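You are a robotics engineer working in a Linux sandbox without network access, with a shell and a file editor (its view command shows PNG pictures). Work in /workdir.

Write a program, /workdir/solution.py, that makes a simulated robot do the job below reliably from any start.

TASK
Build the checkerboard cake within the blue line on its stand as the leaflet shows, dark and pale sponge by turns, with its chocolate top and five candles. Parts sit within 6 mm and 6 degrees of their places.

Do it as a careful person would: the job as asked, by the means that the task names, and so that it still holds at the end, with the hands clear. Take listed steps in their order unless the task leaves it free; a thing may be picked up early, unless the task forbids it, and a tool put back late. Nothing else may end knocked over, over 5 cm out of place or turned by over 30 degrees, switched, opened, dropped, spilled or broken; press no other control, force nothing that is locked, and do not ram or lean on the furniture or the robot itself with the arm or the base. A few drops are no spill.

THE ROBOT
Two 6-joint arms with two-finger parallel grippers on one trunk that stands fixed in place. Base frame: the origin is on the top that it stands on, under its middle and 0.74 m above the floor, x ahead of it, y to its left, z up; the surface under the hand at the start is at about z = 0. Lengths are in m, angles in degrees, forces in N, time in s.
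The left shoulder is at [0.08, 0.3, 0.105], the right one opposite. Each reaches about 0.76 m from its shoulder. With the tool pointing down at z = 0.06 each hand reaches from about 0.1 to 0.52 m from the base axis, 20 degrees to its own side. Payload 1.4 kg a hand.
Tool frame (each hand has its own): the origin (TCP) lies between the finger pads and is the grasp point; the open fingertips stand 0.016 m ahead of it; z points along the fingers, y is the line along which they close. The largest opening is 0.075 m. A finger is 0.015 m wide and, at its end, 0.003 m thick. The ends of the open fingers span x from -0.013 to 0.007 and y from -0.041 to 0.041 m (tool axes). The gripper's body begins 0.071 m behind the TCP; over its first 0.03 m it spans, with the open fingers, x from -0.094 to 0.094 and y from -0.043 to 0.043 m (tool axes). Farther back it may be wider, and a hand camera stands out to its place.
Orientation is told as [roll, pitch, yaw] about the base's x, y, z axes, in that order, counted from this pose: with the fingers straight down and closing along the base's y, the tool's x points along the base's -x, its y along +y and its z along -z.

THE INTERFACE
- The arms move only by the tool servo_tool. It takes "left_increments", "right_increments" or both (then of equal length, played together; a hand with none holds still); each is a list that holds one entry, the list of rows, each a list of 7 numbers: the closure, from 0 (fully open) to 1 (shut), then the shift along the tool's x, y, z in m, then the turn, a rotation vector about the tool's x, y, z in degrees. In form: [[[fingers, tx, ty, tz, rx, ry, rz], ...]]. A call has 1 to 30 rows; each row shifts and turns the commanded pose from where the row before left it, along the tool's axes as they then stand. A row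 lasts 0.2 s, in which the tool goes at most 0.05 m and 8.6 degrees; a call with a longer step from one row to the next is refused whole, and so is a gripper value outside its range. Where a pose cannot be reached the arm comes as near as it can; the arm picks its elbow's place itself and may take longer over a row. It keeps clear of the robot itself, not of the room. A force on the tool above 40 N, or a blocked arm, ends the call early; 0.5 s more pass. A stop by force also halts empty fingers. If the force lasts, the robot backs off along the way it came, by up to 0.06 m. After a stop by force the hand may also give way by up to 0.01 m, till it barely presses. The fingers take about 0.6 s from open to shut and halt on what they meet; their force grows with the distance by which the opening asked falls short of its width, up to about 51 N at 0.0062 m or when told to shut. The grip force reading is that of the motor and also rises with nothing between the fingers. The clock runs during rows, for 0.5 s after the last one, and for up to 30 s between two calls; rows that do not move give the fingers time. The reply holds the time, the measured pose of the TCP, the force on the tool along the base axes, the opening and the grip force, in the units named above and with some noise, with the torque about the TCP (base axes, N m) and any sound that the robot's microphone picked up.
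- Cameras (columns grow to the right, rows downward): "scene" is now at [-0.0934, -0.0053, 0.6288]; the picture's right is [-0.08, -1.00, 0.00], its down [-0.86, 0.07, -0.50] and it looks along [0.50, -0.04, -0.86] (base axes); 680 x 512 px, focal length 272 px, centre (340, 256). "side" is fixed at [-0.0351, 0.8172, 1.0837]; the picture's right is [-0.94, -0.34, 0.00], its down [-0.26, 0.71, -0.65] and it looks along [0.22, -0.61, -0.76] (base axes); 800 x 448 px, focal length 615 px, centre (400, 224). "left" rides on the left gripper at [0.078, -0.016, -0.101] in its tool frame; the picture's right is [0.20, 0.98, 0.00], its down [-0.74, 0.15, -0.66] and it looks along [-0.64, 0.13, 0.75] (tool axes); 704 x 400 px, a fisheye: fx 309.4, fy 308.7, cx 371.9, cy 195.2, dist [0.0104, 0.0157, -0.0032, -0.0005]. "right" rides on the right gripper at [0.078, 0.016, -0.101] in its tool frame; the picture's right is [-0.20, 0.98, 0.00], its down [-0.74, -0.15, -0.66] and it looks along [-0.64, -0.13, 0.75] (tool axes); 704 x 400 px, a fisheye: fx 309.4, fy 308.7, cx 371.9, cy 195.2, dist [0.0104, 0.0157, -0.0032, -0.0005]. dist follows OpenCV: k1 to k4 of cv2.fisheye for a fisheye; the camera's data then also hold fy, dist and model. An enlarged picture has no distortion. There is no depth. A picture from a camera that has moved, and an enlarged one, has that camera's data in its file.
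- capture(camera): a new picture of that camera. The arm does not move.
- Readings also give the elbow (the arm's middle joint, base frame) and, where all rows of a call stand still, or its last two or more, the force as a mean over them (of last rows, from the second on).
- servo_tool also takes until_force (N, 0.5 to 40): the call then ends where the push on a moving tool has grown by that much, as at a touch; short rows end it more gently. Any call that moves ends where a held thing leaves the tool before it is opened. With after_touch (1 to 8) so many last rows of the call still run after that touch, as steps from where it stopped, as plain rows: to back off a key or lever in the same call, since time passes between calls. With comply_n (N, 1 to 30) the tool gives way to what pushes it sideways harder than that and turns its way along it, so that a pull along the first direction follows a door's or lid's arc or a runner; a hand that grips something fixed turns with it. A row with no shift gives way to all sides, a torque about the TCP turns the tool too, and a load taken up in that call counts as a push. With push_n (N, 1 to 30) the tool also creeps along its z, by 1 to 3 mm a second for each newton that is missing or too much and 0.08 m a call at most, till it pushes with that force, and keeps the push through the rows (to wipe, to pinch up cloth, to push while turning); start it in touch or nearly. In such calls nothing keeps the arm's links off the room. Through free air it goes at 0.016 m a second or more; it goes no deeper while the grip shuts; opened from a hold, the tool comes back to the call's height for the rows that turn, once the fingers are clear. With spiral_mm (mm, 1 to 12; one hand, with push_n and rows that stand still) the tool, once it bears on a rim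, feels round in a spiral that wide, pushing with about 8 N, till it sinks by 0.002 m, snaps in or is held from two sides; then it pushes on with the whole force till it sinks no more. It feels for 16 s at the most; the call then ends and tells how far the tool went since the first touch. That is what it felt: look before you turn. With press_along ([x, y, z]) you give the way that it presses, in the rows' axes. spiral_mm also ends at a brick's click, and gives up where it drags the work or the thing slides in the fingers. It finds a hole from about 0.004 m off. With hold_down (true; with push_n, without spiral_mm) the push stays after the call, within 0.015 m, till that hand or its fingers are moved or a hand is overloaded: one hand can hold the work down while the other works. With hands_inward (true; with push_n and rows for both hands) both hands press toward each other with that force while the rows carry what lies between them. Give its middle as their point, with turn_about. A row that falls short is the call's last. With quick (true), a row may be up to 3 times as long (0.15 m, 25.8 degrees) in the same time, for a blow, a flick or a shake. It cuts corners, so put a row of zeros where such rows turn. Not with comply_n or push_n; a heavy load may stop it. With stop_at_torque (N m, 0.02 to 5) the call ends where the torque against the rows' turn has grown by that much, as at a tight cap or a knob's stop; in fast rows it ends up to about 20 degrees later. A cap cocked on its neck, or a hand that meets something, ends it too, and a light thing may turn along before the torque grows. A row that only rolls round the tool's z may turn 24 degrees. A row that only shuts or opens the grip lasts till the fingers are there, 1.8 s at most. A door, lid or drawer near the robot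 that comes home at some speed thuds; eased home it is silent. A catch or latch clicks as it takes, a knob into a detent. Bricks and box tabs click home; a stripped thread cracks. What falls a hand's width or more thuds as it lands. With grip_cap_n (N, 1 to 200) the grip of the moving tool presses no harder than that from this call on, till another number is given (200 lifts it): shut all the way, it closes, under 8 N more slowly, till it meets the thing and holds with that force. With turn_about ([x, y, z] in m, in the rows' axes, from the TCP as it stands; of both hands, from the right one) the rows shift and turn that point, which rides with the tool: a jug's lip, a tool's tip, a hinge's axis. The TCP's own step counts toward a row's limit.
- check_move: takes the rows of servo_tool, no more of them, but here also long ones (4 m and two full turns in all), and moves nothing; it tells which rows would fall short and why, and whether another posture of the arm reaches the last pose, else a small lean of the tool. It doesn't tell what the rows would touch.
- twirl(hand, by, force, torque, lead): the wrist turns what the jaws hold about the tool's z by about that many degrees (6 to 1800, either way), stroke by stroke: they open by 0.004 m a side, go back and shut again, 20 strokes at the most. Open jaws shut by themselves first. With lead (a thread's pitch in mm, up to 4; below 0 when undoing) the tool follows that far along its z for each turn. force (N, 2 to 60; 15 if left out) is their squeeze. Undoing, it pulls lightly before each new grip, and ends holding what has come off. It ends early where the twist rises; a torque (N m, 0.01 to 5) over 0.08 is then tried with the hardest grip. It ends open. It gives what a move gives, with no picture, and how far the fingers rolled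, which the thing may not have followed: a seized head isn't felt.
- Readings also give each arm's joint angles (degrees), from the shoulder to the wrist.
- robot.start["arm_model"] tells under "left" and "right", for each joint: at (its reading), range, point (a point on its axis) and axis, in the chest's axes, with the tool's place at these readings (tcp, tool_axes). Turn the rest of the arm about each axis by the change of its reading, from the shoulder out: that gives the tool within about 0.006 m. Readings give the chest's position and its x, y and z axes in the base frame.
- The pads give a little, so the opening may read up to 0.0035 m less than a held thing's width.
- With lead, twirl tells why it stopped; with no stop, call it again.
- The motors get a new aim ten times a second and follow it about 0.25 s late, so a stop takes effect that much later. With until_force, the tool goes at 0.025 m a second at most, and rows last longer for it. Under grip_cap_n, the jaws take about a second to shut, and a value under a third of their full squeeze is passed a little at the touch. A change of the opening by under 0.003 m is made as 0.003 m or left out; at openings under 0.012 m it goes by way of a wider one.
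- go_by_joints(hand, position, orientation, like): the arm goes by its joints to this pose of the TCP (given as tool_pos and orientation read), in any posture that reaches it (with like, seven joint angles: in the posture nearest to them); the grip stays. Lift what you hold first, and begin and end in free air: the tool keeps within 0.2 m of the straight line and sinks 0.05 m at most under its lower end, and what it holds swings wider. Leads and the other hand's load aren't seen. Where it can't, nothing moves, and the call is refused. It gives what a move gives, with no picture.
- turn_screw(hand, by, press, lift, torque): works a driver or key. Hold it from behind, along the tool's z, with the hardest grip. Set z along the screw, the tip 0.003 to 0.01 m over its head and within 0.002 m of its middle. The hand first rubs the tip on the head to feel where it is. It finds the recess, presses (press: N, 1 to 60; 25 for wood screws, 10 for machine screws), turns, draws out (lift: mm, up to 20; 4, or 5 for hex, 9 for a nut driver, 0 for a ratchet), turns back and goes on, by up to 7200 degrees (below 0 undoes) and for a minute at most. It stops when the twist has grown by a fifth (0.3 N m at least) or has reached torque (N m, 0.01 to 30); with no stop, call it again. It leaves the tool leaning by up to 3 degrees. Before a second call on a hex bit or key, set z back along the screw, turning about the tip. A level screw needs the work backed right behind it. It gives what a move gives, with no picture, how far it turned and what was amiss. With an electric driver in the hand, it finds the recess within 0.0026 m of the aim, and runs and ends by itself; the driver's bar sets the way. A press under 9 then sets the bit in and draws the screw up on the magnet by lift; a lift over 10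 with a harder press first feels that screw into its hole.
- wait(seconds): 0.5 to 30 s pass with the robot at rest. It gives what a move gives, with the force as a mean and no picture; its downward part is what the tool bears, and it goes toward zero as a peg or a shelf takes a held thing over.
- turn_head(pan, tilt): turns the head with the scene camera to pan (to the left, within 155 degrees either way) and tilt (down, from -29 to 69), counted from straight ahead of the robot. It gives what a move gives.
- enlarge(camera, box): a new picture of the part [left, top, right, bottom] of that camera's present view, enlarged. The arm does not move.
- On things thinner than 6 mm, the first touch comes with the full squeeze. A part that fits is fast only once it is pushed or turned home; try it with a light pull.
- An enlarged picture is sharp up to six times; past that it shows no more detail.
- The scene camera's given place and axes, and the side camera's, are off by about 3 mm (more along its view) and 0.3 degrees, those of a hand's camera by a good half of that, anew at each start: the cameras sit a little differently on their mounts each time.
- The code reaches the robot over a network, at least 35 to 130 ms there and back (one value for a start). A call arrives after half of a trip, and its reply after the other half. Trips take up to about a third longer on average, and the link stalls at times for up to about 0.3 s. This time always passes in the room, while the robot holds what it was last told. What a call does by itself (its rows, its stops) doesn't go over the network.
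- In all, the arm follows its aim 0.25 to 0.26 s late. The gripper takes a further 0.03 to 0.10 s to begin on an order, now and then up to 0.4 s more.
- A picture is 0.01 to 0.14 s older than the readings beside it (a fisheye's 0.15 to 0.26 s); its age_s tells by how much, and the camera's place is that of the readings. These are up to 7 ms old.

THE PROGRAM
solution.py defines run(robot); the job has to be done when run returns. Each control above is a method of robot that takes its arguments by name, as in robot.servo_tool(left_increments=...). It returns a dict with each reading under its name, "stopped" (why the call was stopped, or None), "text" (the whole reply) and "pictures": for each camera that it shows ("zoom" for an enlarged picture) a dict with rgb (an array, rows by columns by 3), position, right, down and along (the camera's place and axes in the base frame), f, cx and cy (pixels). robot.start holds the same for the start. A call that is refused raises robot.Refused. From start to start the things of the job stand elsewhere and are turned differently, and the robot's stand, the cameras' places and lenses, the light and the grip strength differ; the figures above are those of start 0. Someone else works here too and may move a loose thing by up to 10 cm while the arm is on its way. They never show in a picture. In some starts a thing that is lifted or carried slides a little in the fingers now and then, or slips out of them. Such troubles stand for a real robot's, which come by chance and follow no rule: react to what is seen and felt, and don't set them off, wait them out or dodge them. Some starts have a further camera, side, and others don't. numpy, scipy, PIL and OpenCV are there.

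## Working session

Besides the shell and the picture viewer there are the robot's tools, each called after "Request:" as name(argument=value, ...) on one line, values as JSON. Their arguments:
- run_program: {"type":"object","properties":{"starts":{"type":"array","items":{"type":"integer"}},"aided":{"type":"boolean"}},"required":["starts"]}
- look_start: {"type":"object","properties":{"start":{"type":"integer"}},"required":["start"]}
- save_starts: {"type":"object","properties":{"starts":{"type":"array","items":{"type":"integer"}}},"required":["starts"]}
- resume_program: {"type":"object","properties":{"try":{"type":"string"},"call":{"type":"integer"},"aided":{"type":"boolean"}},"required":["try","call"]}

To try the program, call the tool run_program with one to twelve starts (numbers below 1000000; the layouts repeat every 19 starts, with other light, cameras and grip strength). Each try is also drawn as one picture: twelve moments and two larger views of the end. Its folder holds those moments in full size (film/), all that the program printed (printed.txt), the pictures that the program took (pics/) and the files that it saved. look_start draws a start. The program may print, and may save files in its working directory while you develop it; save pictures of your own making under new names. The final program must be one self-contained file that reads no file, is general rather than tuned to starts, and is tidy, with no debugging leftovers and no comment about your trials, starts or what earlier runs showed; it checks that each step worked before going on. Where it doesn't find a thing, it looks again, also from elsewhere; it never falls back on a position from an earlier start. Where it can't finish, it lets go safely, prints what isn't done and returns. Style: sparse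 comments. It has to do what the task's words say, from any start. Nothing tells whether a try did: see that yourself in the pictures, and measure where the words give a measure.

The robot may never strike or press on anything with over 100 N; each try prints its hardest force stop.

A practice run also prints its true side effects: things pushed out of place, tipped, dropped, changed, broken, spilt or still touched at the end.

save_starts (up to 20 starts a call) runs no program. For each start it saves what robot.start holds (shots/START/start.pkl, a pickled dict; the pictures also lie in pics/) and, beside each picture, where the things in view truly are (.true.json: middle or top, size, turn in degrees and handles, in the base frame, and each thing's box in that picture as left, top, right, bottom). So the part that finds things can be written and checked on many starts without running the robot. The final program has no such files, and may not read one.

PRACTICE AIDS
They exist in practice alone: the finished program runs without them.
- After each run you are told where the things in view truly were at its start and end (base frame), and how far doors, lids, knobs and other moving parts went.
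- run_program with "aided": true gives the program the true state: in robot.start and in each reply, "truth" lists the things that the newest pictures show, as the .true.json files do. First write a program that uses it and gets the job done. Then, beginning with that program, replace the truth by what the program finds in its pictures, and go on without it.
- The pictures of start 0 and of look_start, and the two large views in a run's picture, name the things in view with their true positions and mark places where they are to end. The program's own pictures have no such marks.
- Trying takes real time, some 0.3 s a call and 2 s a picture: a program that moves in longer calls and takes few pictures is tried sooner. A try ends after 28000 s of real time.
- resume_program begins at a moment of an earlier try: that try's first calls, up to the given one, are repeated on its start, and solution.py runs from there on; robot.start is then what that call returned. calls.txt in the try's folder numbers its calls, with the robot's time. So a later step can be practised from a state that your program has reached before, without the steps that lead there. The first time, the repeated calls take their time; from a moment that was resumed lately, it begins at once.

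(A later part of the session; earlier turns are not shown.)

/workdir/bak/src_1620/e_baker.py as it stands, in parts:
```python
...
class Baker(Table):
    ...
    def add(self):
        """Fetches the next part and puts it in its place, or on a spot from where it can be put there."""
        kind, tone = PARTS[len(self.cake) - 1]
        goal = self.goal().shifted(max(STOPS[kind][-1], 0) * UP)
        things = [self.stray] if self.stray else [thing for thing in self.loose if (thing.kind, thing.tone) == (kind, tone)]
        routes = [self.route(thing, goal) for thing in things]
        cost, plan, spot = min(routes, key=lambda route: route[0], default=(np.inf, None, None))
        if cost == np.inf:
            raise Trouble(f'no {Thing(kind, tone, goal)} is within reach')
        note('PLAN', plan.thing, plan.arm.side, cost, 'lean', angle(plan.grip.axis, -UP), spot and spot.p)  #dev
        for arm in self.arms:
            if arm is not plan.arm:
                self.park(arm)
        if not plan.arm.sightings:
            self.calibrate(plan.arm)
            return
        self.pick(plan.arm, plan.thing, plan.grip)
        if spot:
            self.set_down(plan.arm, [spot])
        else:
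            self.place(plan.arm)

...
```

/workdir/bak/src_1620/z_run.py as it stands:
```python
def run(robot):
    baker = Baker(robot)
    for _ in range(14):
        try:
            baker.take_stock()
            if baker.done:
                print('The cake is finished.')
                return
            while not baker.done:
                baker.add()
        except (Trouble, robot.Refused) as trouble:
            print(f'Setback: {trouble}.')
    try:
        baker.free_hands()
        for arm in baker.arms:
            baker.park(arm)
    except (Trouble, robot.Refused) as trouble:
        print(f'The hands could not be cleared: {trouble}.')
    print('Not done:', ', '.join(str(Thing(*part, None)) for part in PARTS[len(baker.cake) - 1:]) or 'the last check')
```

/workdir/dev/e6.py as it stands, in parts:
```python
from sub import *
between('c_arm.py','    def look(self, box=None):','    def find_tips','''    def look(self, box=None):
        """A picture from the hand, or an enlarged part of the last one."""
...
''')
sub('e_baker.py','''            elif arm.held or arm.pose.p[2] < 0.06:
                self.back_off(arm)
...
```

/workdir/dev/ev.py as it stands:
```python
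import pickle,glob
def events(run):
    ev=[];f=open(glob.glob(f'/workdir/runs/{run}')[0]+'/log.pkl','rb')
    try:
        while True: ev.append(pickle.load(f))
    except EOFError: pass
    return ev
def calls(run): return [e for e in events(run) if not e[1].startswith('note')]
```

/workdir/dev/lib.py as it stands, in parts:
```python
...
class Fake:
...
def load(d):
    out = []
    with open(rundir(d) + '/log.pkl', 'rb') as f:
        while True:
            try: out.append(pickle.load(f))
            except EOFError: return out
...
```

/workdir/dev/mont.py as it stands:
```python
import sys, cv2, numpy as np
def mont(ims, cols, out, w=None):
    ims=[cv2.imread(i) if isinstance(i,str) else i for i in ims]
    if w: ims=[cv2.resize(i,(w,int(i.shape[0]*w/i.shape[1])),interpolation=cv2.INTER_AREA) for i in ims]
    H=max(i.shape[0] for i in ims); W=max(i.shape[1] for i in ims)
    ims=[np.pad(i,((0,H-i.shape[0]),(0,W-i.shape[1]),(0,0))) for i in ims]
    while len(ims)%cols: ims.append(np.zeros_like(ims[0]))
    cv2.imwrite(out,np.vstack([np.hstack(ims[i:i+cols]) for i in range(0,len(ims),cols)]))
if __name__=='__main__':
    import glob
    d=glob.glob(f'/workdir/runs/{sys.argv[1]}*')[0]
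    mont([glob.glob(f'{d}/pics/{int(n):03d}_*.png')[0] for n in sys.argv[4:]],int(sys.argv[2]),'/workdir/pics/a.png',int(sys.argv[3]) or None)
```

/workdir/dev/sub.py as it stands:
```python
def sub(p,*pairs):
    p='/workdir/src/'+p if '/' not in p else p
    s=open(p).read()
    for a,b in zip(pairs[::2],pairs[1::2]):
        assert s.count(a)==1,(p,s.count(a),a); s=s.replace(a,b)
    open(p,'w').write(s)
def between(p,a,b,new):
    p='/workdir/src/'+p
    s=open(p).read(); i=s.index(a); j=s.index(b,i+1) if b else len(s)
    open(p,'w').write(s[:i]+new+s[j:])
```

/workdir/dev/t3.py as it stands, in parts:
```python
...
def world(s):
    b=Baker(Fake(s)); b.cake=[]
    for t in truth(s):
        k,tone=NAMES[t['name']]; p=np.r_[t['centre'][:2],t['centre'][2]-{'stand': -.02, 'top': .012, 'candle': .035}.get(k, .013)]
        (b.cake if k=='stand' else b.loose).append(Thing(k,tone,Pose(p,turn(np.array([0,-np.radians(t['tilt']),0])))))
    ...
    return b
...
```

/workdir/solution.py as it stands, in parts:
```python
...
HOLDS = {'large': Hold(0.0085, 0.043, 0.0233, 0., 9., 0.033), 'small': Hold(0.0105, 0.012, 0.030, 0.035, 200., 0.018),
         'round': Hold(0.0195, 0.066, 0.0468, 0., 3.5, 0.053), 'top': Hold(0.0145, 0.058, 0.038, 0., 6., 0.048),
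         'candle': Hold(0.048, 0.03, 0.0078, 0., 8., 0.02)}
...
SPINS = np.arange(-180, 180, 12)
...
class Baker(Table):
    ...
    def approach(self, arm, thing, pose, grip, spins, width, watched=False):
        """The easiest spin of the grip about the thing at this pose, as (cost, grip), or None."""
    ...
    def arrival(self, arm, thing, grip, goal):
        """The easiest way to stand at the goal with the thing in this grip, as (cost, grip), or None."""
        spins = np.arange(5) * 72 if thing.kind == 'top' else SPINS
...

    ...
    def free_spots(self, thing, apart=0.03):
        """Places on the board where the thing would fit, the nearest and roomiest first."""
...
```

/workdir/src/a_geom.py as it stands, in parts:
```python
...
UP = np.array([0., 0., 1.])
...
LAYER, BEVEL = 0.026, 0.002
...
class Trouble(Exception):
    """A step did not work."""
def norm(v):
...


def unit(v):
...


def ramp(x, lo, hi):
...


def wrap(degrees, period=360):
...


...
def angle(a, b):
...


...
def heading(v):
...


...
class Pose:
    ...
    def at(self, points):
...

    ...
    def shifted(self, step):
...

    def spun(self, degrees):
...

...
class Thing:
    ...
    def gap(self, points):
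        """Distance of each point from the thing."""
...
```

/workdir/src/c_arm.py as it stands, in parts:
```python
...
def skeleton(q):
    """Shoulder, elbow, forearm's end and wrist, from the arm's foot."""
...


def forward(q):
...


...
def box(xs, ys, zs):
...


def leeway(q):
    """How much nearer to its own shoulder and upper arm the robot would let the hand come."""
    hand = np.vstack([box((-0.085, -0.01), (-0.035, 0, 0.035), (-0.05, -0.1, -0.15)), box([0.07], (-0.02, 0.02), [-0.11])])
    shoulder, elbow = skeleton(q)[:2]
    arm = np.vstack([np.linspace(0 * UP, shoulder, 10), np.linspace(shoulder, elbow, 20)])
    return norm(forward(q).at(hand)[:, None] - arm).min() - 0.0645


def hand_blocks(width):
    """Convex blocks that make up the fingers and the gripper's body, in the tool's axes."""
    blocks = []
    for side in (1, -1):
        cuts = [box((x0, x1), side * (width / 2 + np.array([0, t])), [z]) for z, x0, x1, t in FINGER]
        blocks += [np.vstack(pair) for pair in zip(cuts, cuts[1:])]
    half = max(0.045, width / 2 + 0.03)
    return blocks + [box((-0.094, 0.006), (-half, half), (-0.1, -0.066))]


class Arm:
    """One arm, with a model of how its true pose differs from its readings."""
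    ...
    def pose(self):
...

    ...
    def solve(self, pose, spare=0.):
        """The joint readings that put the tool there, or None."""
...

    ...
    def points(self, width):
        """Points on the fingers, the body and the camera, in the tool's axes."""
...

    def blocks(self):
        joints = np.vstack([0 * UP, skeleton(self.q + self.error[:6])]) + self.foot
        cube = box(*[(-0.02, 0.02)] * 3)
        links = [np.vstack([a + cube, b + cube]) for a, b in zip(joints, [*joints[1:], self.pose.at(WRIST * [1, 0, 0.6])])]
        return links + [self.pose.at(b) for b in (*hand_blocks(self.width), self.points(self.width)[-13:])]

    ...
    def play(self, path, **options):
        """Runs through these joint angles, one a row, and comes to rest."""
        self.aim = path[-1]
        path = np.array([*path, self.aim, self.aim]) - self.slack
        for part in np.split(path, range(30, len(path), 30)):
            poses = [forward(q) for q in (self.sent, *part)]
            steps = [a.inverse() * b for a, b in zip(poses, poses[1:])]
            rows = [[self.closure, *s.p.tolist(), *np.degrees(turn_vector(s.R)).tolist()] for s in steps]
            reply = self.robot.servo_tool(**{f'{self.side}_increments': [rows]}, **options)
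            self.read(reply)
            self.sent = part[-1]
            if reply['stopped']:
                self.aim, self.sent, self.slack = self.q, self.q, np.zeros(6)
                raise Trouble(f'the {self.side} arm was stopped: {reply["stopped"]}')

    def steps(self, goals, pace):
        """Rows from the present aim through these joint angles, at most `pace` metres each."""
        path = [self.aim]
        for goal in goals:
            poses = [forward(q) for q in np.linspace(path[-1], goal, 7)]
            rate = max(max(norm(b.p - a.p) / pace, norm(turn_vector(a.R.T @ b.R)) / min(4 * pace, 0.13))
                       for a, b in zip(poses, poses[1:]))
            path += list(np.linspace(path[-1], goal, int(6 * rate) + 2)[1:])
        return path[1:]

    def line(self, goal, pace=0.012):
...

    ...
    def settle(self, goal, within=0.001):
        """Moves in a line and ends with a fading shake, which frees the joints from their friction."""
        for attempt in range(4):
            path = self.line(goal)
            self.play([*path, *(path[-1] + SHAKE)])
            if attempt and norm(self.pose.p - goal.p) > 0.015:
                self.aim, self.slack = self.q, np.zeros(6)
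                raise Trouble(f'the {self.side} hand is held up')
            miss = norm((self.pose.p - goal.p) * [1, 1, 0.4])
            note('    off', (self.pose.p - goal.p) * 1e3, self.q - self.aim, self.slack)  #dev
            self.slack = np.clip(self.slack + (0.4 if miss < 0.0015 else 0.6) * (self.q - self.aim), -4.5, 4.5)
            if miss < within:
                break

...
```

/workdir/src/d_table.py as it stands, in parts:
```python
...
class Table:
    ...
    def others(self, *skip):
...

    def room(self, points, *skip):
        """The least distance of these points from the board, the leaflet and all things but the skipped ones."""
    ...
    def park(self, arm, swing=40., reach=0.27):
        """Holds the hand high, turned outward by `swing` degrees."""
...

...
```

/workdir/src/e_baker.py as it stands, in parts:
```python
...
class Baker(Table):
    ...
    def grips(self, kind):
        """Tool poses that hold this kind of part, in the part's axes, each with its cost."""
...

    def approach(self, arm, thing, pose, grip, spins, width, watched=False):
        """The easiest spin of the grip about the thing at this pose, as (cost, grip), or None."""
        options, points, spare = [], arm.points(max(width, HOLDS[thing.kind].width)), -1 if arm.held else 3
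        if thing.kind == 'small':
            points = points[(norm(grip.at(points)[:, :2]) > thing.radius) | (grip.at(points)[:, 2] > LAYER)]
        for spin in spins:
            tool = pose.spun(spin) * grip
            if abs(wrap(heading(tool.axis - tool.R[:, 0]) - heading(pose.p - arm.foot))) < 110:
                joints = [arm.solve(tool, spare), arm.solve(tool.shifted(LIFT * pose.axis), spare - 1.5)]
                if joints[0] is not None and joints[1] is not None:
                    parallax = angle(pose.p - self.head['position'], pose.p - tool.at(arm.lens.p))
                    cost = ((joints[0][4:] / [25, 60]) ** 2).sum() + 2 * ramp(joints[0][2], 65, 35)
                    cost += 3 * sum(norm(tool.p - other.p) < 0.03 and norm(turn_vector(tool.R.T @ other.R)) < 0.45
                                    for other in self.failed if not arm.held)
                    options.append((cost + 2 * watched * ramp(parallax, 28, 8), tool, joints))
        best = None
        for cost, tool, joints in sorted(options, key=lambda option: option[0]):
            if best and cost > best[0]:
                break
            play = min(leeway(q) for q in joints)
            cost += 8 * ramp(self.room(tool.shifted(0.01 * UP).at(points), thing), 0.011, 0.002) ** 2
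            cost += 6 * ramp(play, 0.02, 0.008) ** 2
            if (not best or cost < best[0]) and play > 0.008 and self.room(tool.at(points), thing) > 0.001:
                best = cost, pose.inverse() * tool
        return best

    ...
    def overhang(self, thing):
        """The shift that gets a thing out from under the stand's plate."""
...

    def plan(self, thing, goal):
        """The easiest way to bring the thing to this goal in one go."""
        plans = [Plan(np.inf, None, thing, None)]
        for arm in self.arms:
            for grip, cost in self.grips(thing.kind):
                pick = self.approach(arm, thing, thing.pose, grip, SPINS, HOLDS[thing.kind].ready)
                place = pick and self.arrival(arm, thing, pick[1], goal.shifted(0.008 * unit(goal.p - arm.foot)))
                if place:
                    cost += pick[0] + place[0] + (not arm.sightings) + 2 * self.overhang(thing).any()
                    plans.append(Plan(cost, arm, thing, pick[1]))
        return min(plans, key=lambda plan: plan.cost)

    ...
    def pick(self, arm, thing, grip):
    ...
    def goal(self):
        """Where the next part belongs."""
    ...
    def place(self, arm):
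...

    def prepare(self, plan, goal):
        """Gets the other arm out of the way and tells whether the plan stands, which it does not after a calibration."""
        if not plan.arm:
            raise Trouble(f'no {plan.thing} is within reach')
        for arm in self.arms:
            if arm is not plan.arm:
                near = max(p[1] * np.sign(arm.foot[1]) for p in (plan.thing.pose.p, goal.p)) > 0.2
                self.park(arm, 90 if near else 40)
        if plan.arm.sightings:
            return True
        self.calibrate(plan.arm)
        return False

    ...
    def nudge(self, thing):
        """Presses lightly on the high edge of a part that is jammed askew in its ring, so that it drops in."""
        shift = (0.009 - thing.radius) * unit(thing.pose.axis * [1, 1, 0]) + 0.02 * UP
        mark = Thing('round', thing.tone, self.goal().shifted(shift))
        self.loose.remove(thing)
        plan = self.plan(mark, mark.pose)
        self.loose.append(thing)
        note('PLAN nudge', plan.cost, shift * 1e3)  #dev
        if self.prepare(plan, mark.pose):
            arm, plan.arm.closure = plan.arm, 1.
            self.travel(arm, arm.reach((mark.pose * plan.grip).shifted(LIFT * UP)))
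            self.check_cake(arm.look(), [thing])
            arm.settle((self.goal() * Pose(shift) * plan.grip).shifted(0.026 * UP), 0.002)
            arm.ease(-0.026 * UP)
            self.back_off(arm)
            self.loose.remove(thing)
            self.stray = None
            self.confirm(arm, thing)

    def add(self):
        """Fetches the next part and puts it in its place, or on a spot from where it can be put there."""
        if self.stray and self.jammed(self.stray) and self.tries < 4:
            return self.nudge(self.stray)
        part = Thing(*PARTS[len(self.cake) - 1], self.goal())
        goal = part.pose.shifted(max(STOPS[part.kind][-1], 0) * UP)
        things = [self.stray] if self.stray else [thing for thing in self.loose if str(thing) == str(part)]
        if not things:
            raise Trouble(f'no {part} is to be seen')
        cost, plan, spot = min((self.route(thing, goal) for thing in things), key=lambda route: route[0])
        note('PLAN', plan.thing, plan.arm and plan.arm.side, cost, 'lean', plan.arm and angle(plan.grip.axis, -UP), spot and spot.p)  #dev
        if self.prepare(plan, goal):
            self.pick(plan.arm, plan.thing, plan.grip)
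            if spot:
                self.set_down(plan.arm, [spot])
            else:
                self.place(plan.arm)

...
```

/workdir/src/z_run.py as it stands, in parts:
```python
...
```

Request:
run_program(starts=[5], aided=true)

```text
start 5: the program ran to its end; ended at 18 s after 9 calls; force stops 0; side effects: none; picture: runs/037_start5/film.png
truly, at the start (base frame, m): cake stand middle [0.417, -0.27, 0.034], turned -90.0 degrees; chocolate sponge round middle [0.312, -0.43, 0.027], turned -90.0 degrees; small vanilla sponge ring middle [0.254, -0.676, 0.027], turned -161.0 degrees; large chocolate sponge ring middle [0.454, 0.09, 0.027], turned -90.0 degrees; vanilla sponge round middle [0.397, -0.43, 0.027], turned -90.0 degrees; small chocolate sponge ring middle [0.164, -0.53, 0.013], turned 160.0 degrees; large vanilla sponge ring middle [0.29, 0.09, 0.027], turned -90.0 degrees; chocolate sponge round middle [0.482, -0.43, 0.027], turned -90.0 degrees; small vanilla sponge ring middle [0.292, -0.07, 0.027], turned -90.0 degrees; large chocolate sponge ring middle [0.452, -0.075, 0.027], turned -90.0 degrees; chocolate cake top middle [0.442, -0.6, 0.026], turned -90.0 degrees; birthday candle middle [0.244, -0.19, 0.054], turned -90.0 degrees; birthday candle middle [0.244, -0.235, 0.054], turned -90.0 degrees; birthday candle middle [0.244, -0.28, 0.054], turned -90.0 degrees; birthday candle middle [0.244, -0.325, 0.054], turned -90.0 degrees; birthday candle middle [0.244, -0.37, 0.054], turned -90.0 degrees
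truly, at the end (base frame, m): cake stand middle [0.417, -0.27, 0.034], turned -90.0 degrees; chocolate sponge round middle [0.312, -0.43, 0.027], turned -90.0 degrees; small vanilla sponge ring middle [0.254, -0.676, 0.027], turned -161.0 degrees; large chocolate sponge ring middle [0.454, 0.09, 0.027], turned -90.0 degrees; vanilla sponge round middle [0.397, -0.43, 0.027], turned -90.0 degrees; small chocolate sponge ring middle [0.164, -0.53, 0.013], turned 160.0 degrees; large vanilla sponge ring middle [0.29, 0.09, 0.027], turned -90.0 degrees; chocolate sponge round middle [0.482, -0.43, 0.027], turned -90.0 degrees; small vanilla sponge ring middle [0.292, -0.07, 0.027], turned -90.0 degrees; large chocolate sponge ring middle [0.452, -0.075, 0.027], turned -90.0 degrees; chocolate cake top middle [0.442, -0.6, 0.026], turned -90.0 degrees; birthday candle middle [0.244, -0.19, 0.054], turned -90.0 degrees; birthday candle middle [0.244, -0.235, 0.054], turned -90.0 degrees; birthday candle middle [0.244, -0.28, 0.054], turned -90.0 degrees; birthday candle middle [0.244, -0.325, 0.054], turned -90.0 degrees; birthday candle middle [0.244, -0.37, 0.054], turned -90.0 degrees
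0 [ 272.3 -298.5  158.5] [0.2, -0.2, -0.2] None [] []
0.12 [ 182.9 -299.2  158.7] [0.2, -0.2, -0.2] None ['right hand out of reach, approached as far as the arm can: row 7 (row 7: joint 4 at its end (1 is at the shoulder); short by 0.017 m and 0.0 degrees)'] []
0 [ 183.  -299.8  158.6] [0.2, -0.2, -0.2] None [] []
-0.12 [ 299.2 -301.   159.1] [0.2, 0.3, 0.0] None [] []
0 [ 299.3 -300.9  159.1] [0.2, 0.3, 0.0] None [] []
0.12 [ 184.9 -300.6  158.4] [0.1, -0.4, -0.2] None [] []
0.02 [ 178.8 -300.6  157.1] [0.1, -0.3, -0.1] None ['right hand out of reach, approached as far as the arm can: row 2 (row 2: joint 4 at its end (1 is at the shoulder); short by 0.005 m and 0.0 degrees)'] []
-0.14 [ 314.1 -299.9  157.1] [0.2, 0.1, -0.1] None [] []
```

```bash
cd /workdir/dev; cat > t44.py <<'E'
from ev import *
import sys,glob,os,collections
for d in sorted(glob.glob('/workdir/runs/'+sys.argv[1]+'*')):
    if not os.path.exists(d+'/log.pkl'): continue
    C=calls(os.path.basename(d))
    hits=[(c[0],len(list(c[2].values())[0][0]),k[:5],v[:130]) for c in C for k,v in c[3].items() if 'reach' in k]
    print(os.path.basename(d),len(C),len(hits))
    for h in hits[:6]: print('    ',h)
E
python3 t44.py 034
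```

```text
034_start20 199 3
     (175, 17, 'left ', 'row 11 (row 11: the arm would meet the other arm; short by 0.007 m and 1.0 degrees)')
     (180, 11, 'left ', 'row 1 (row 1: the arm would meet the other arm; short by 0.022 m and 1.0 degrees)')
     (193, 22, 'right', 'row 15 (row 15: the arm would meet the other arm; short by 0.007 m and 1.0 degrees)')
034_start23 606 0
034_start25 575 0
034_start26 600 0
034_start27 668 0
034_start28 596 0
034_start29 238 2
     (194, 18, 'left ', 'row 12 (row 12: the arm would meet the other arm; short by 0.022 m and 3.0 degrees)')
     (215, 14, 'left ', 'row 11 (row 11: the arm would meet the other arm; short by 0.036 m and 3.0 degrees)')
034_start30 588 0
034_start31 203 4
     (179, 17, 'left ', 'row 12 (row 12: the arm would meet the other arm; short by 0.034 m and 4.0 degrees)')
     (183, 11, 'left ', 'row 3 (row 3: the arm would meet the other arm; short by 0.006 m and 1.0 degrees)')
     (184, 11, 'left ', 'row 1 (row 1: the arm would meet the other arm; short by 0.033 m and 2.0 degrees)')
     (197, 23, 'right', 'row 17 (row 17: the arm would meet the other arm; short by 0.006 m and 1.0 degrees)')
034_start32 228 2
     (204, 18, 'left ', 'row 12 (row 12: the arm would meet the other arm; short by 0.007 m and 1.0 degrees)')
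     (209, 11, 'left ', 'row 1 (row 1: the arm would meet the other arm; short by 0.004 m and 0.0 degrees)')
034_start37 652 0
034_start41 633 0
```

```bash
cd /workdir; cp -r src bak/src_1740; cat > /tmp/ed60.py <<'E'
from sub import *
sub('c_arm.py',
"""        path = np.array([*path, self.aim, self.aim]) - self.slack
""",
"""        first, *rest = np.array([*path, self.aim, self.aim]) - self.slack
        path = np.array([*self.steps([first], 0.04, self.sent), *rest])
""",
"""            if reply['stopped']:
                self.aim, self.sent, self.slack = self.q, self.q, np.zeros(6)
                raise Trouble(f'the {self.side} arm was stopped: {reply["stopped"]}')
""",
"""            if reply['stopped'] or 'out of reach' in reply['text']:
                self.aim, self.sent, self.slack = self.q, self.q, np.zeros(6)
                raise Trouble(f'the {self.side} arm was stopped: {reply["stopped"] or "out of reach"}')
""",
"""    def steps(self, goals, pace):""", """    def steps(self, goals, pace, start=None):""",
"""        path = [self.aim]
""", """        path = [self.aim if start is None else start]
""",
"""        for attempt in range(4):
            path = self.line(goal)
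""", """        slack = self.slack
        for attempt in range(4):
            path = self.line(goal)
""",
"""                self.aim, self.slack = self.q, np.zeros(6)
                raise Trouble(f'the {self.side} hand is held up')""",
"""                self.slack = slack
                raise Trouble(f'the {self.side} hand is held up')""")
sub('e_baker.py',
"""                near = max(p[1] * np.sign(arm.foot[1]) for p in (plan.thing.pose.p, goal.p)) > 0.2
                self.park(arm, 90 if near else 40)
""", """                self.park(arm)
""",
"    def prepare(self, plan, goal):", "    def prepare(self, plan):",
"self.prepare(plan, mark.pose)", "self.prepare(plan)",
"self.prepare(plan, goal)", "self.prepare(plan)",
"""        for arm in self.arms:
            for grip, cost in self.grips(thing.kind):
""", """        for arm, other in zip(self.arms, self.arms[::-1]):
            crowding = 10 * ramp(norm(thing.pose.p - other.foot), 0.18, 0.14)
            for grip, cost in self.grips(thing.kind):
""",
"cost += pick[0] + place[0] + (not arm.sightings) + 2 * self.overhang(thing).any()",
"cost += pick[0] + place[0] + crowding + (not arm.sightings) + 2 * self.overhang(thing).any()")
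E
cd dev; PYTHONPATH=/workdir/dev python3 /tmp/ed60.py; cat t3.py; cat x_full.py; cat lib.py
```

```text
from lib import *
import time
def world(s):
    b=Baker(Fake(s)); b.cake=[]
    for t in truth(s):
        k,tone=NAMES[t['name']]; p=np.r_[t['centre'][:2],t['centre'][2]-{'stand': -.02, 'top': .012, 'candle': .035}.get(k, .013)]
        (b.cake if k=='stand' else b.loose).append(Thing(k,tone,Pose(p,turn(np.array([0,-np.radians(t['tilt']),0])))))
    b.home=b.stand.pose; b.ends=sorted(t.pose.p[1] for t in b.others()); b.fixed+=[Thing("holder",None,t.pose) for t in b.loose if t.kind=="candle"]
    return b
if __name__=='__main__':
  for s in map(int,sys.argv[1:]):
    b=world(s); out=[]; t0=time.time()
    while len(b.cake)<16 and len(out)<20:
        kind,tone=PARTS[len(b.cake)-1]
        g=b.goal(); goal=g.shifted(max(STOPS[kind][-1],0)*UP)
        cost,plan,spot=min((b.route(t,goal) for t in b.loose if (t.kind,t.tone)==(kind,tone)),key=lambda r:r[0]); thing=plan.thing
        if plan.arm: plan.arm.sightings=[1]; out.append('%s%s%.1f/%.0f%s'%(kind[0],plan.arm.side[0].upper(),cost,angle(plan.grip.axis,-UP),' RELAY'*bool(spot)))
        else: out.append(kind+' NONE')
        if spot: thing.pose=spot; continue
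        b.loose.remove(thing); b.cake.append(thing.put(g))
        if kind=='top': b.holes=np.argsort(-norm(g.at(HOLES)-b.arms[0].foot))
    print(s,' '.join(out),'%.0fs'%(time.time()-t0),flush=True)
MOST, UNTIL = int('__MOST__'), int('__UNTIL__')
@guarded
def run(robot):
    robot = Log(robot)
    b = begin(robot); last = []
    for k in range(14):
        try:
            if k or not RESUME: b.take_stock()
            if b.done:
                print('finished', round(b.top_offset * 1e3, 1)); note('END'); return
            while not b.done:
                if len(b.cake) > UNTIL: print('until'); return
                freeze(b); b.add()
        except (Trouble, robot.Refused) as e:
            note('TROUBLE', e); print(len(b.cake) - 1, str(e)[:100])
            last.append((len(b.cake), str(e)))
            if last[-3:] == [last[-1]] * 3 or len(last) >= MOST: break
    print('gave up')
import glob, json, pickle, sys
exec("\n".join(open(f).read() for f in sorted(glob.glob("/workdir/src/[a-y]_*.py"))+["/workdir/dev/hooks.py"]))
np.set_printoptions(precision=2,suppress=True,linewidth=200)
from mont import mont
def loadpic(f):
    if isinstance(f, tuple): f = glob.glob(f'/workdir/runs/{f[0]:03d}*/pics/{f[1]:03d}_*.png')[0]
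    d = json.load(open(f[:-4] + '.json')); d['rgb'] = cv2.imread(f)[..., ::-1].copy(); return d
def draw(view, things, others=(), im=None, k=1):
    if im is None:
        im = view.rgb[..., ::-1].copy(); im[view.free == 0] = im[view.free == 0] // 2 + np.uint8([40, 0, 0])
        im = cv2.resize(im, None, fx=k, fy=k, interpolation=cv2.INTER_CUBIC)
    d = match(view, things, others, 0.001)
    uv = view.project(d[:, :3]); e = ((uv - d[:, 3:5]) * d[:, 5:7]).sum(1)
    for u, c, r in zip(uv, d[:, 7], e):
        cv2.circle(im, tuple(np.int32(np.round(((u + .5) * k - .5) * 16))), 14, (0, 255, 0) if c > .5 and abs(r) < 1 else (0, 0, 255), -1, cv2.LINE_AA, 4)
    return im
NAMES={'birthday candle':('candle',None),'cake stand':('stand',None),'chocolate cake top':('top','dark'),'chocolate sponge round':('round','dark'),'vanilla sponge round':('round','pale'),'large chocolate sponge ring':('large','dark'),'large vanilla sponge ring':('large','pale'),'small chocolate sponge ring':('small','dark'),'small vanilla sponge ring':('small','pale')}
def truth(s):
    th={}
    for f in glob.glob(f'/workdir/shots/{s}/pics/*.true.json'):
        for t in json.load(open(f))['things']: th[(t['name'],tuple(t['centre']))]=t
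    return list(th.values())
class Fake:
    Refused=Exception
    def __init__(s,n): s.start=pickle.load(open(f'/workdir/shots/{n%19}/start.pkl','rb'))
def load(d):
    out = []
    with open(rundir(d) + '/log.pkl', 'rb') as f:
        while True:
            try: out.append(pickle.load(f))
            except EOFError: return out
def rundir(d): return sorted(glob.glob(f'/workdir/runs/{d}') or glob.glob(f'/workdir/runs/{d}*'))[0]
def pics(d): return sorted(glob.glob(rundir(d)+'/pics/*.png'),key=lambda f:(int(f.split('/')[-1].split('_')[0]),f))
def states(run):
    return [(e[0], e[2]['state']) for e in load(run) if e[1] == 'note:state']
```

```bash
cd /workdir/dev; nproc; for s in 1 13 12 10 11 4 7 5; do python3 t3.py $s & done; wait; cd ..; python3 build.py x_full
```

```text
2
5 lR1.0/12 sR0.0/12 rR0.2/12 lR0.0/12 sR0.0/12 rR0.1/12 lR1.6/28 sR0.0/12 rR0.2/16 tR0.8/20 cR1.6/28 cR2.4/28 cR2.3/24 cR1.5/24 cR1.9/24 30s
11 lL2.1/24 sR1.3/20 rR0.2/16 lL1.5/28 sR1.0/16 rR0.4/20 lL2.0/28 sR1.3/20 rR0.8/20 tR1.2/24 cR3.2/36 cR3.2/36 cR1.4/28 cR1.4/28 cR0.9/24 30s
13 lL1.8/20 sR1.0/12 rR0.1/16 lL1.1/24 sL15.1/40 rR0.4/20 lL1.6/28 sR0.4/20 rR0.9/24 tR1.1/24 cR3.3/36 cR3.2/36 cR1.4/28 cR1.3/28 cR0.9/24 45s
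1 lL2.1/24 sR1.0/12 rR0.2/16 lL1.5/28 sL15.0/40 rR0.4/20 lL2.0/28 sR0.3/20 rR0.8/20 tR1.2/24 cR3.2/36 cR3.2/36 cR1.4/28 cR1.4/28 cR0.9/24 46s
10 lL2.1/24 sR1.0/12 rR0.2/16 lL1.5/28 sR7.4/8 RELAY sR0.1/16 rR0.4/20 lL2.0/28 sR0.3/20 rR0.8/20 tR1.2/24 cR3.2/36 cR3.2/36 cR1.4/28 cR1.4/28 cR0.9/24 49s
4 lL2.1/24 sR1.0/12 rR0.2/16 lL1.5/28 sR7.5/8 RELAY sR0.1/16 rR0.4/20 lL2.0/28 sR0.3/20 rR0.8/20 tR1.2/24 cR3.2/36 cR3.2/36 cR1.4/28 cR1.4/28 cR0.9/24 49s
12 lL2.1/24 sR1.2/12 rR0.2/16 lL1.5/28 sR8.7/4 RELAY sR0.1/16 rR1.0/20 lL2.0/28 sR0.3/20 rR0.8/20 tR1.2/24 cR3.3/36 cR3.2/36 cR1.4/28 cR1.4/28 cR1.0/24 50s
7 lR2.2/24 sR0.0/12 rR0.1/12 lR2.9/32 sR5.1/4 RELAY sR0.0/12 rR0.2/16 lL4.1/12 RELAY lR0.1/16 sR0.3/16 rR0.4/20 tR0.5/20 cR2.4/32 cR2.3/32 cR1.5/28 cR1.5/28 cR1.2/24 58s
x_full 1620 lines
```

```bash
cd /workdir/dev; cat > t45.py <<'E'
from t3 import *
for s in (1,13):
    b=world(s); arm=b.arms[0]; arm.sightings=[1]
    t=[t for t in b.loose if str(t)=='dark small ring'][0]
    b.loose=[x for x in b.loose if x is t or x.kind=='candle' or x.kind=='top' or norm(x.pose.p-t.pose.p)>.0]
    print(s,t.pose.p,angle(t.pose.axis,UP))
    spots=b.free_spots(t,.07)[:10]; print([x.p[:2].round(2).tolist() for x in spots])
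    for grip,c in list(b.grips('small'))[:9]:
        p=b.approach(arm,t,t.pose,grip,SPINS,HOLDS['small'].ready)
        if not p: print(round(c,1),None); continue
        q=arm.solve(t.pose*p[1]); 
        pl=[b.arrival(arm,t,p[1],g.shifted(0.008 * unit(g.p - arm.foot))) for g in spots]
        print(round(c,1),round(p[0],1),q.round(),round(leeway(q)*1e3),round(leeway(arm.solve((t.pose*p[1]).shifted(.04*t.pose.axis)))*1e3),round(b.room((t.pose*p[1]).shifted(.01*UP).at(arm.points(.03)),t)*1e3),[x and round(x[0],1) for x in pl])
E
python3 t45.py
```

```text
1 [ 0.17 -0.3   0.01] 9.0
[[0.26, -0.32], [0.3, -0.38], [0.34, -0.31], [0.32, -0.45]]
6.6 None
5.2 None
4.0 None
2.9 None
2.0 None
1.3 None
0.7 None
0.3 None
0.1 None
13 [ 0.18 -0.32  0.01] 12.0
[[0.26, -0.31], [0.33, -0.3]]
6.6 None
5.2 None
4.0 None
2.9 None
2.0 None
1.3 None
0.7 None
0.3 None
0.1 None
```

```bash
cd /workdir/dev; cat > t45.py <<'E'
from t3 import *
for s in (1,13):
    b=world(s); arm=b.arms[0]; arm.sightings=[1]
    t=[t for t in b.loose if str(t)=='dark small ring'][0]
    print(s,t.pose.p*1e3,angle(t.pose.axis,UP), arm.foot)
    for grip,c in list(b.grips('small'))[:7:2]:
        points=arm.points(.03); points = points[(norm(grip.at(points)[:, :2]) > t.radius) | (grip.at(points)[:, 2] > LAYER)]
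        for spin in SPINS:
            tool=t.pose.spun(spin)*grip; J=[arm.solve(tool,3),arm.solve(tool.shifted(.04*t.pose.axis),1.5)]
            if J[0] is None or J[1] is None or min(map(leeway,J))<0: continue
            X=tool.at(points); g=[(o.gap(X).min(),str(o),points[o.gap(X).argmin()]) for o in b.others(t)+b.fixed]; g=min(g,key=lambda x:x[0])
            print(round(c,1),spin,J[0].round(),[round(leeway(q)*1e3) for q in J],round(b.room(X,t)*1e3),round(g[0]*1e3),g[1],g[2]*1e3, round(abs(wrap(heading(tool.axis - tool.R[:, 0]) - heading(t.pose.p - arm.foot)))))
E
python3 t45.py
```

```text
1 [ 169. -298.    7.] 9.0 [ 0.06 -0.3   0.  ]
13 [ 183. -316.    9.] 12.0 [ 0.06 -0.3   0.  ]
6.6 -12 [-11.  -6. 136.  62.   3.   0.] [2, 5] 10 10 post [ 91.03   3.52 -88.48] 0
6.6 72 [ 36. -16. 148.  59. -21.  31.] [4, 1] 20 20 post [ 104.24   36.9  -111.09] 56
4.0 -84 [-48. -22. 149.  58.  18. -34.] [4, 1] 28 28 post [  6. -45. -66.] 57
4.0 60 [ 26. -23. 148.  58. -14.  33.] [1, 4] 16 16 post [ 104.24   36.9  -111.09] 53
```

```bash
cd /workdir/dev; cat > t46.py <<'E'
from lib import *
import pickle,sys
D=pickle.load(open('/tmp/D.pkl','rb'))
Q=np.array([(a+b)/2 if b is not None else a for s,a,b in D]); hit=np.array([b is not None for s,a,b in D]); right=np.array([s=='right' for s,a,b in D])
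Q[:,0]=0
P=np.array([forward(q).p for q in Q]); R=np.array([forward(q).R for q in Q]); S=np.array([skeleton(q) for q in Q])
def seg(X,a,b):
    t=np.clip(((X-a)*(b-a)).sum(-1)/((b-a)**2).sum(-1),0,1); return norm(X-a-t[...,None]*(b-a))
sgn=np.where(right,1,-1)
def model(x,full=False):
    cx,cy,cz,cr, x0,x1,y,z0,z1,br, fx,fz,fr, wz,wr, dr=x
    H=np.vstack([[cx,cy,cz],box((x0,x1),(-y,0,y),(z0,z1)),[fx,0,fz],[-.044,0,wz]]); rad=np.r_[cr,[br]*12,fr,wr]
    pts=H[None]*np.c_[np.ones(len(Q)),sgn,np.ones(len(Q))][:,None]
    X=P[:,None]+np.einsum('nij,nkj->nki',R,pts)
    d=np.concatenate([seg(X,S[:,:1],S[:,1:2])-rad,seg(X,0*UP,S[0,0])-rad-dr],1)
    return (d.min(1),d.argmin(1)) if full else d.min(1)
x0=np.array([.075,.016,-.11,.055,-.085,-.01,.035,-.05,-.12,.05,0,-.02,.05,-.16,.06,0])
rng=np.random.default_rng(0); best=None
for it in range(20):
    def f(x):
        d=model(x); return np.r_[np.where(hit,d,np.minimum(d,0))*1e3,(x-x0)*100]
    r=least_squares(f,x0+rng.normal(0,.008,len(x0))*(it>0),loss='soft_l1',max_nfev=80)
    if best is None or r.cost<best.cost: best=r
d,w=model(best.x,True)
print(best.cost,best.x*1e3,np.percentile(d[hit]*1e3,[0,1,5,50,95,99,100]),np.bincount(w[hit],minlength=30))
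for k in np.unique(w[hit]):
    m=hit&(w==k); print(k,m.sum(),np.percentile(d[m]*1e3,[0,10,50,90,100]))
E
time python3 t46.py
```

```text
1187.1055826007728 [  79.79   18.69 -111.11   57.13  -33.1    -0.66   31.77  -56.08  -75.31   48.71   -8.41   -8.52   64.75 -173.3    79.74    9.12] [-8.44 -6.68 -5.15  0.04  8.85 23.54 33.29] [118   0   0   0   0   0   0   0   0   0   0   0   0   0   0  65  10   0   4  72   0  44   5   0   6  39   0  42  36   2]
0 118 [-7.39 -5.26  0.1   6.76 12.14]
15 65 [-6.76 -3.37 -0.26  3.58  7.68]
16 10 [-3.9  -3.86 -0.75  3.33 11.17]
18 4 [-3.22 -2.74 -0.76  0.29  0.38]
19 72 [-4.88 -1.55 -0.02  8.37 33.29]
21 44 [-3.51 -2.62 -0.18  2.3  24.63]
22 5 [0.49 0.66 1.66 3.11 3.18]
24 6 [-0.88 -0.07  0.8   7.8   8.85]
25 39 [-4.14 -1.58  0.63  6.26 22.04]
27 42 [-8.44 -5.44 -1.19  2.67 17.56]
28 36 [-1.89 -1.38  0.81  5.   24.81]
29 2 [-2.14 -0.9   4.08  9.05 10.29]
real	0m13.233s
user	0m13.238s
sys	0m0.058s
```

```bash
cd /workdir; cat > /tmp/ed61.py <<'E'
from sub import *
between('c_arm.py', "def leeway(q):", "def hand_blocks(width):", "")
sub('c_arm.py', """    def blocks(self):
""", '''    def leeway(self, q):
        """How much nearer to its own shoulder and upper arm the robot would let the hand come."""
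        hand = np.vstack([box((-0.085, -0.01), (-0.035, 0, 0.035), (-0.05, -0.1, -0.15)), self.mount.at(-0.01 * UP)])
        shoulder, elbow = skeleton(q)[:2]
        arm = np.vstack([np.linspace(0 * UP, shoulder, 10), np.linspace(shoulder, elbow, 20)])
        return norm(forward(q).at(hand)[:, None] - arm).min() - 0.06

    def blocks(self):
''')
sub('e_baker.py', "min(leeway(q) for q in joints)", "min(map(arm.leeway, joints))")
E
cd dev; PYTHONPATH=/workdir/dev python3 /tmp/ed61.py; sed -n 40,52p ../src/c_arm.py; cat > t43.py <<'E'
from lib import *
import pickle
D=pickle.load(open('/tmp/D.pkl','rb'))
for side in ('right',):
  arm=Arm(Fake(1),side); print(arm.mount.at(-.01*UP)*1e3)
  Q=np.array([b for s,a,b in D if b is not None and s==side]); L=np.array([arm.leeway(q) for q in Q])*1e3
  print(np.percentile(L,[0,25,50,75,90,95,99,100]))
  for lo in range(-100,100,20):
    m=(Q[:,5]>lo)&(Q[:,5]<lo+20)
    if m.any(): print(side,lo,m.sum(),np.percentile(L[m],[0,25,50,75,100]).round())
  for q,l in zip(Q,L):
    if l>13: print(q.round(),round(l),forward(q).p*1e3)
E
python3 t43.py; sed -i 's/map(leeway,J)/map(arm.leeway,J)/; s/round(leeway(q)/round(arm.leeway(q)/' t45.py; python3 t45.py
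```

```text
    return np.array([swing, shoulder, elbow, 180 + pitch - shoulder - elbow, yaw, roll])


def box(xs, ys, zs):
    return np.array([[x, y, z] for z in zs for x in xs for y in ys], float)


def hand_blocks(width):
    """Convex blocks that make up the fingers and the gripper's body, in the tool's axes."""
    blocks = []
    for side in (1, -1):
        cuts = [box((x0, x1), side * (width / 2 + np.array([0, t])), [z]) for z, x0, x1, t in FINGER]
        blocks += [np.vstack(pair) for pair in zip(cuts, cuts[1:])]
[  84.57   17.96 -106.92]
[-26.    -7.79  -2.71   1.97   4.4    8.24  25.27  31.57]
right -100 9 [-10.  -9.  -6.  -5.   9.]
right -80 14 [-10.  -6.  -3.  -3.  25.]
right -60 45 [-26.  -8.  -3.   2.  23.]
right -40 35 [-8. -2.  3.  8. 32.]
right -20 48 [-12.  -8.  -3.   1.  25.]
right 0 72 [-16. -12.  -8.  -2.   4.]
right 20 58 [-19.  -5.  -1.   3.  16.]
right 40 36 [-20.  -3.   1.   3.  20.]
right 60 20 [-14.  -8.  -5.  -1.   4.]
right 80 8 [-12.  -7.  -5.  -1.   3.]
[ 75. -14. 149.  58. -18.  40.] 16 [100.34  65.82  20.23]
[ 70.   7. 139.  68.  -8.  47.] 20 [79.18 59.42 18.89]
[-74.   2. 139.  68.  12. -25.] 25 [ 72.1  -67.84  30.8 ]
[-87.  -1. 143.  64.  21. -41.] 23 [ 90.58 -83.22  30.02]
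[ 42. -11. 137.  75.  -6. -31.] 16 [57.44 57.11 56.52]
[-71.   5. 138.  68.   9. -23.] 30 [ 68.22 -67.55  26.36]
[-48.  16. 133.  71.  -6. -25.] 32 [ 58.83 -64.1   19.37]
[-60.  11. 135.  69.   3. -19.] 25 [ 63.49 -63.79  22.58]
[-77.  -6. 141.  67.   5. -68.] 25 [ 77.98 -91.21  25.18]
[-55. -14. 146.  59.  -3. -32.] 25 [ 69.01 -70.98  12.04]
1 [ 169. -298.    7.] 9.0 [ 0.06 -0.3   0.  ]
6.6 -72 [-41. -13. 147.  61.  18. -26.] [15, 3] 27 27 post [  6. -45. -66.] 54
6.6 -60 [-34. -11. 144.  61.  15. -22.] [24, 13] 20 20 pale small ring [-94. -45. -66.] 45
6.6 -48 [-27.  -9. 142.  62.  12. -18.] [20, 22] 19 19 pale small ring [-94. -45. -66.] 36
6.6 -36 [-20.  -8. 140.  62.   9. -13.] [11, 14] 19 19 post [ 90.97   3.97 -88.02] 27
6.6 -24 [-13.  -7. 139.  63.   6.  -9.] [2, 6] 11 11 post [ 90.97   3.97 -88.02] 18
4.0 -60 [-31. -21. 147.  60.  12. -27.] [17, 6] 28 29 post [  6. -45. -66.] 49
4.0 -48 [-25. -19. 146.  60.  10. -22.] [21, 15] 25 25 post [  68.82   -0.63 -107.73] 39
4.0 -36 [-18. -17. 144.  60.   8. -16.] [9, 14] 14 14 post [ 90.97   3.97 -88.02] 30
2.0 -48 [-21. -29. 149.  59.   7. -26.] [14, 7] 21 21 post [  68.82   -0.63 -107.73] 42
2.0 -36 [-16. -27. 148.  59.   5. -20.] [9, 15] 11 11 post [  68.82   -0.63 -107.73] 31
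2.0 60 [ 28. -30. 150.  59.  -8.  31.] [0, 1] 2 2 post [  62.73   28.75 -107.73] 50
0.7 -36 [-12. -38. 151.  58.   2. -24.] [9, 8] 9 9 post [  68.82   -0.63 -107.73] 33
13 [ 183. -316.    9.] 12.0 [ 0.06 -0.3   0.  ]
6.6 -96 [-58. -14. 150.  59.  24. -32.] [11, 2] 25 25 post [  6. -45. -66.] 59
6.6 -84 [-51. -12. 146.  59.  22. -27.] [24, 11] 22 22 pale small ring [-94.  45. -66.] 50
6.6 -72 [-45. -10. 144.  60.  19. -23.] [33, 20] 27 27 pale small ring [-94.  45. -66.] 41
6.6 -60 [-38.  -8. 141.  61.  16. -18.] [26, 26] 31 31 pale small ring [-94.  45. -66.] 33
6.6 -48 [-31.  -7. 139.  61.  13. -13.] [17, 18] 23 23 pale small ring [-94. -45. -66.] 24
6.6 -36 [-25.  -6. 138.  62.   9.  -9.] [9, 10] 18 18 post [ 110.32    7.53 -111.1 ] 16
6.6 -24 [-18.  -6. 137.  62.   6.  -4.] [1, 3] 13 13 post [ 110.32    7.53 -111.1 ] 8
6.6 60 [ 29. -14. 145.  59. -18.  27.] [5, 7] 10 10 post [ 104.24   36.9  -111.09] 48
6.6 72 [ 36. -16. 148.  59. -21.  31.] [14, 6] 20 20 post [ 104.24   36.9  -111.09] 56
4.0 -84 [-48. -22. 149.  58.  18. -34.] [13, 5] 28 28 post [  6. -45. -66.] 57
4.0 -72 [-42. -20. 147.  58.  16. -28.] [24, 13] 29 37 post [  6. -45. -66.] 47
4.0 -60 [-36. -18. 145.  58.  13. -22.] [27, 22] 29 32 post [  68.88   -1.06 -108.18] 38
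4.0 -48 [-30. -17. 143.  58.  11. -17.] [15, 18] 20 20 post [ 110.32    7.53 -111.1 ] 28
4.0 -36 [-24. -16. 142.  59.   8. -11.] [4, 7] 5 5 post [ 110.32    7.53 -111.1 ] 19
4.0 60 [ 26. -23. 148.  58. -14.  33.] [11, 9] 16 16 post [ 104.24   36.9  -111.09] 53
4.0 72 [ 32. -26. 151.  58. -17.  38.] [7, 1] 22 22 post [  62.79   28.31 -108.17] 62
2.0 -72 [-38. -30. 150.  57.  12. -34.] [12, 7] 26 26 post [   6.  -45. -100.] 51
2.0 -60 [-33. -28. 148.  57.  10. -27.] [21, 15] 29 29 post [  68.88   -1.06 -108.18] 41
2.0 -48 [-27. -27. 147.  56.   8. -20.] [15, 19] 17 17 post [  88.17    2.94 -130.8 ] 31
2.0 48 [ 15. -31. 149.  57.  -7.  33.] [4, 8] 5 5 post [  82.08   32.32 -130.79] 46
2.0 60 [ 20. -33. 151.  57.  -9.  40.] [7, 3] 17 17 post [  82.08   32.32 -130.79] 56
0.7 -72 [-31. -40. 152.  57.   6. -41.] [0, 0] 15 15 post [   6.  -45. -100.] 54
0.7 -60 [-27. -38. 152.  56.   6. -33.] [7, 7] 22 22 post [   6.  -45. -100.] 44
0.7 -48 [-24. -37. 151.  55.   5. -25.] [15, 15] 16 16 post [  68.88   -1.06 -108.18] 33
0.7 48 [  9. -40. 152.  56.  -2.  39.] [4, 4] 10 10 post [  62.79   28.31 -108.17] 48
```

```bash
cd /workdir/dev; python3 t3.py 1 13 | cut -c1-90 & python3 t3.py 12 10 | cut -c1-90; wait; cd ..; python3 build.py x_full
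```

```text
12 lL2.1/24 sR1.2/12 rR0.2/16 lL1.6/24 sR4.1/0 RELAY sR0.1/16 rR1.0/20 lL2.0/28 sR0.3/20 r
10 lL2.1/24 sR1.0/12 rR0.2/16 lL1.6/24 sR3.8/4 RELAY sR0.1/16 rR0.4/20 lL2.0/28 sR0.3/20 r
1 lL2.1/24 sR1.0/12 rR0.2/16 lL1.6/24 sR8.5/16 RELAY sR0.1/16 rR0.4/20 lL2.0/28 sR0.3/20 r
13 lL1.8/20 sR1.0/12 rR0.1/16 lL1.2/24 sR5.0/0 RELAY sR0.1/16 rR0.4/20 lL1.6/28 sR0.4/20 r
x_full 1619 lines
```

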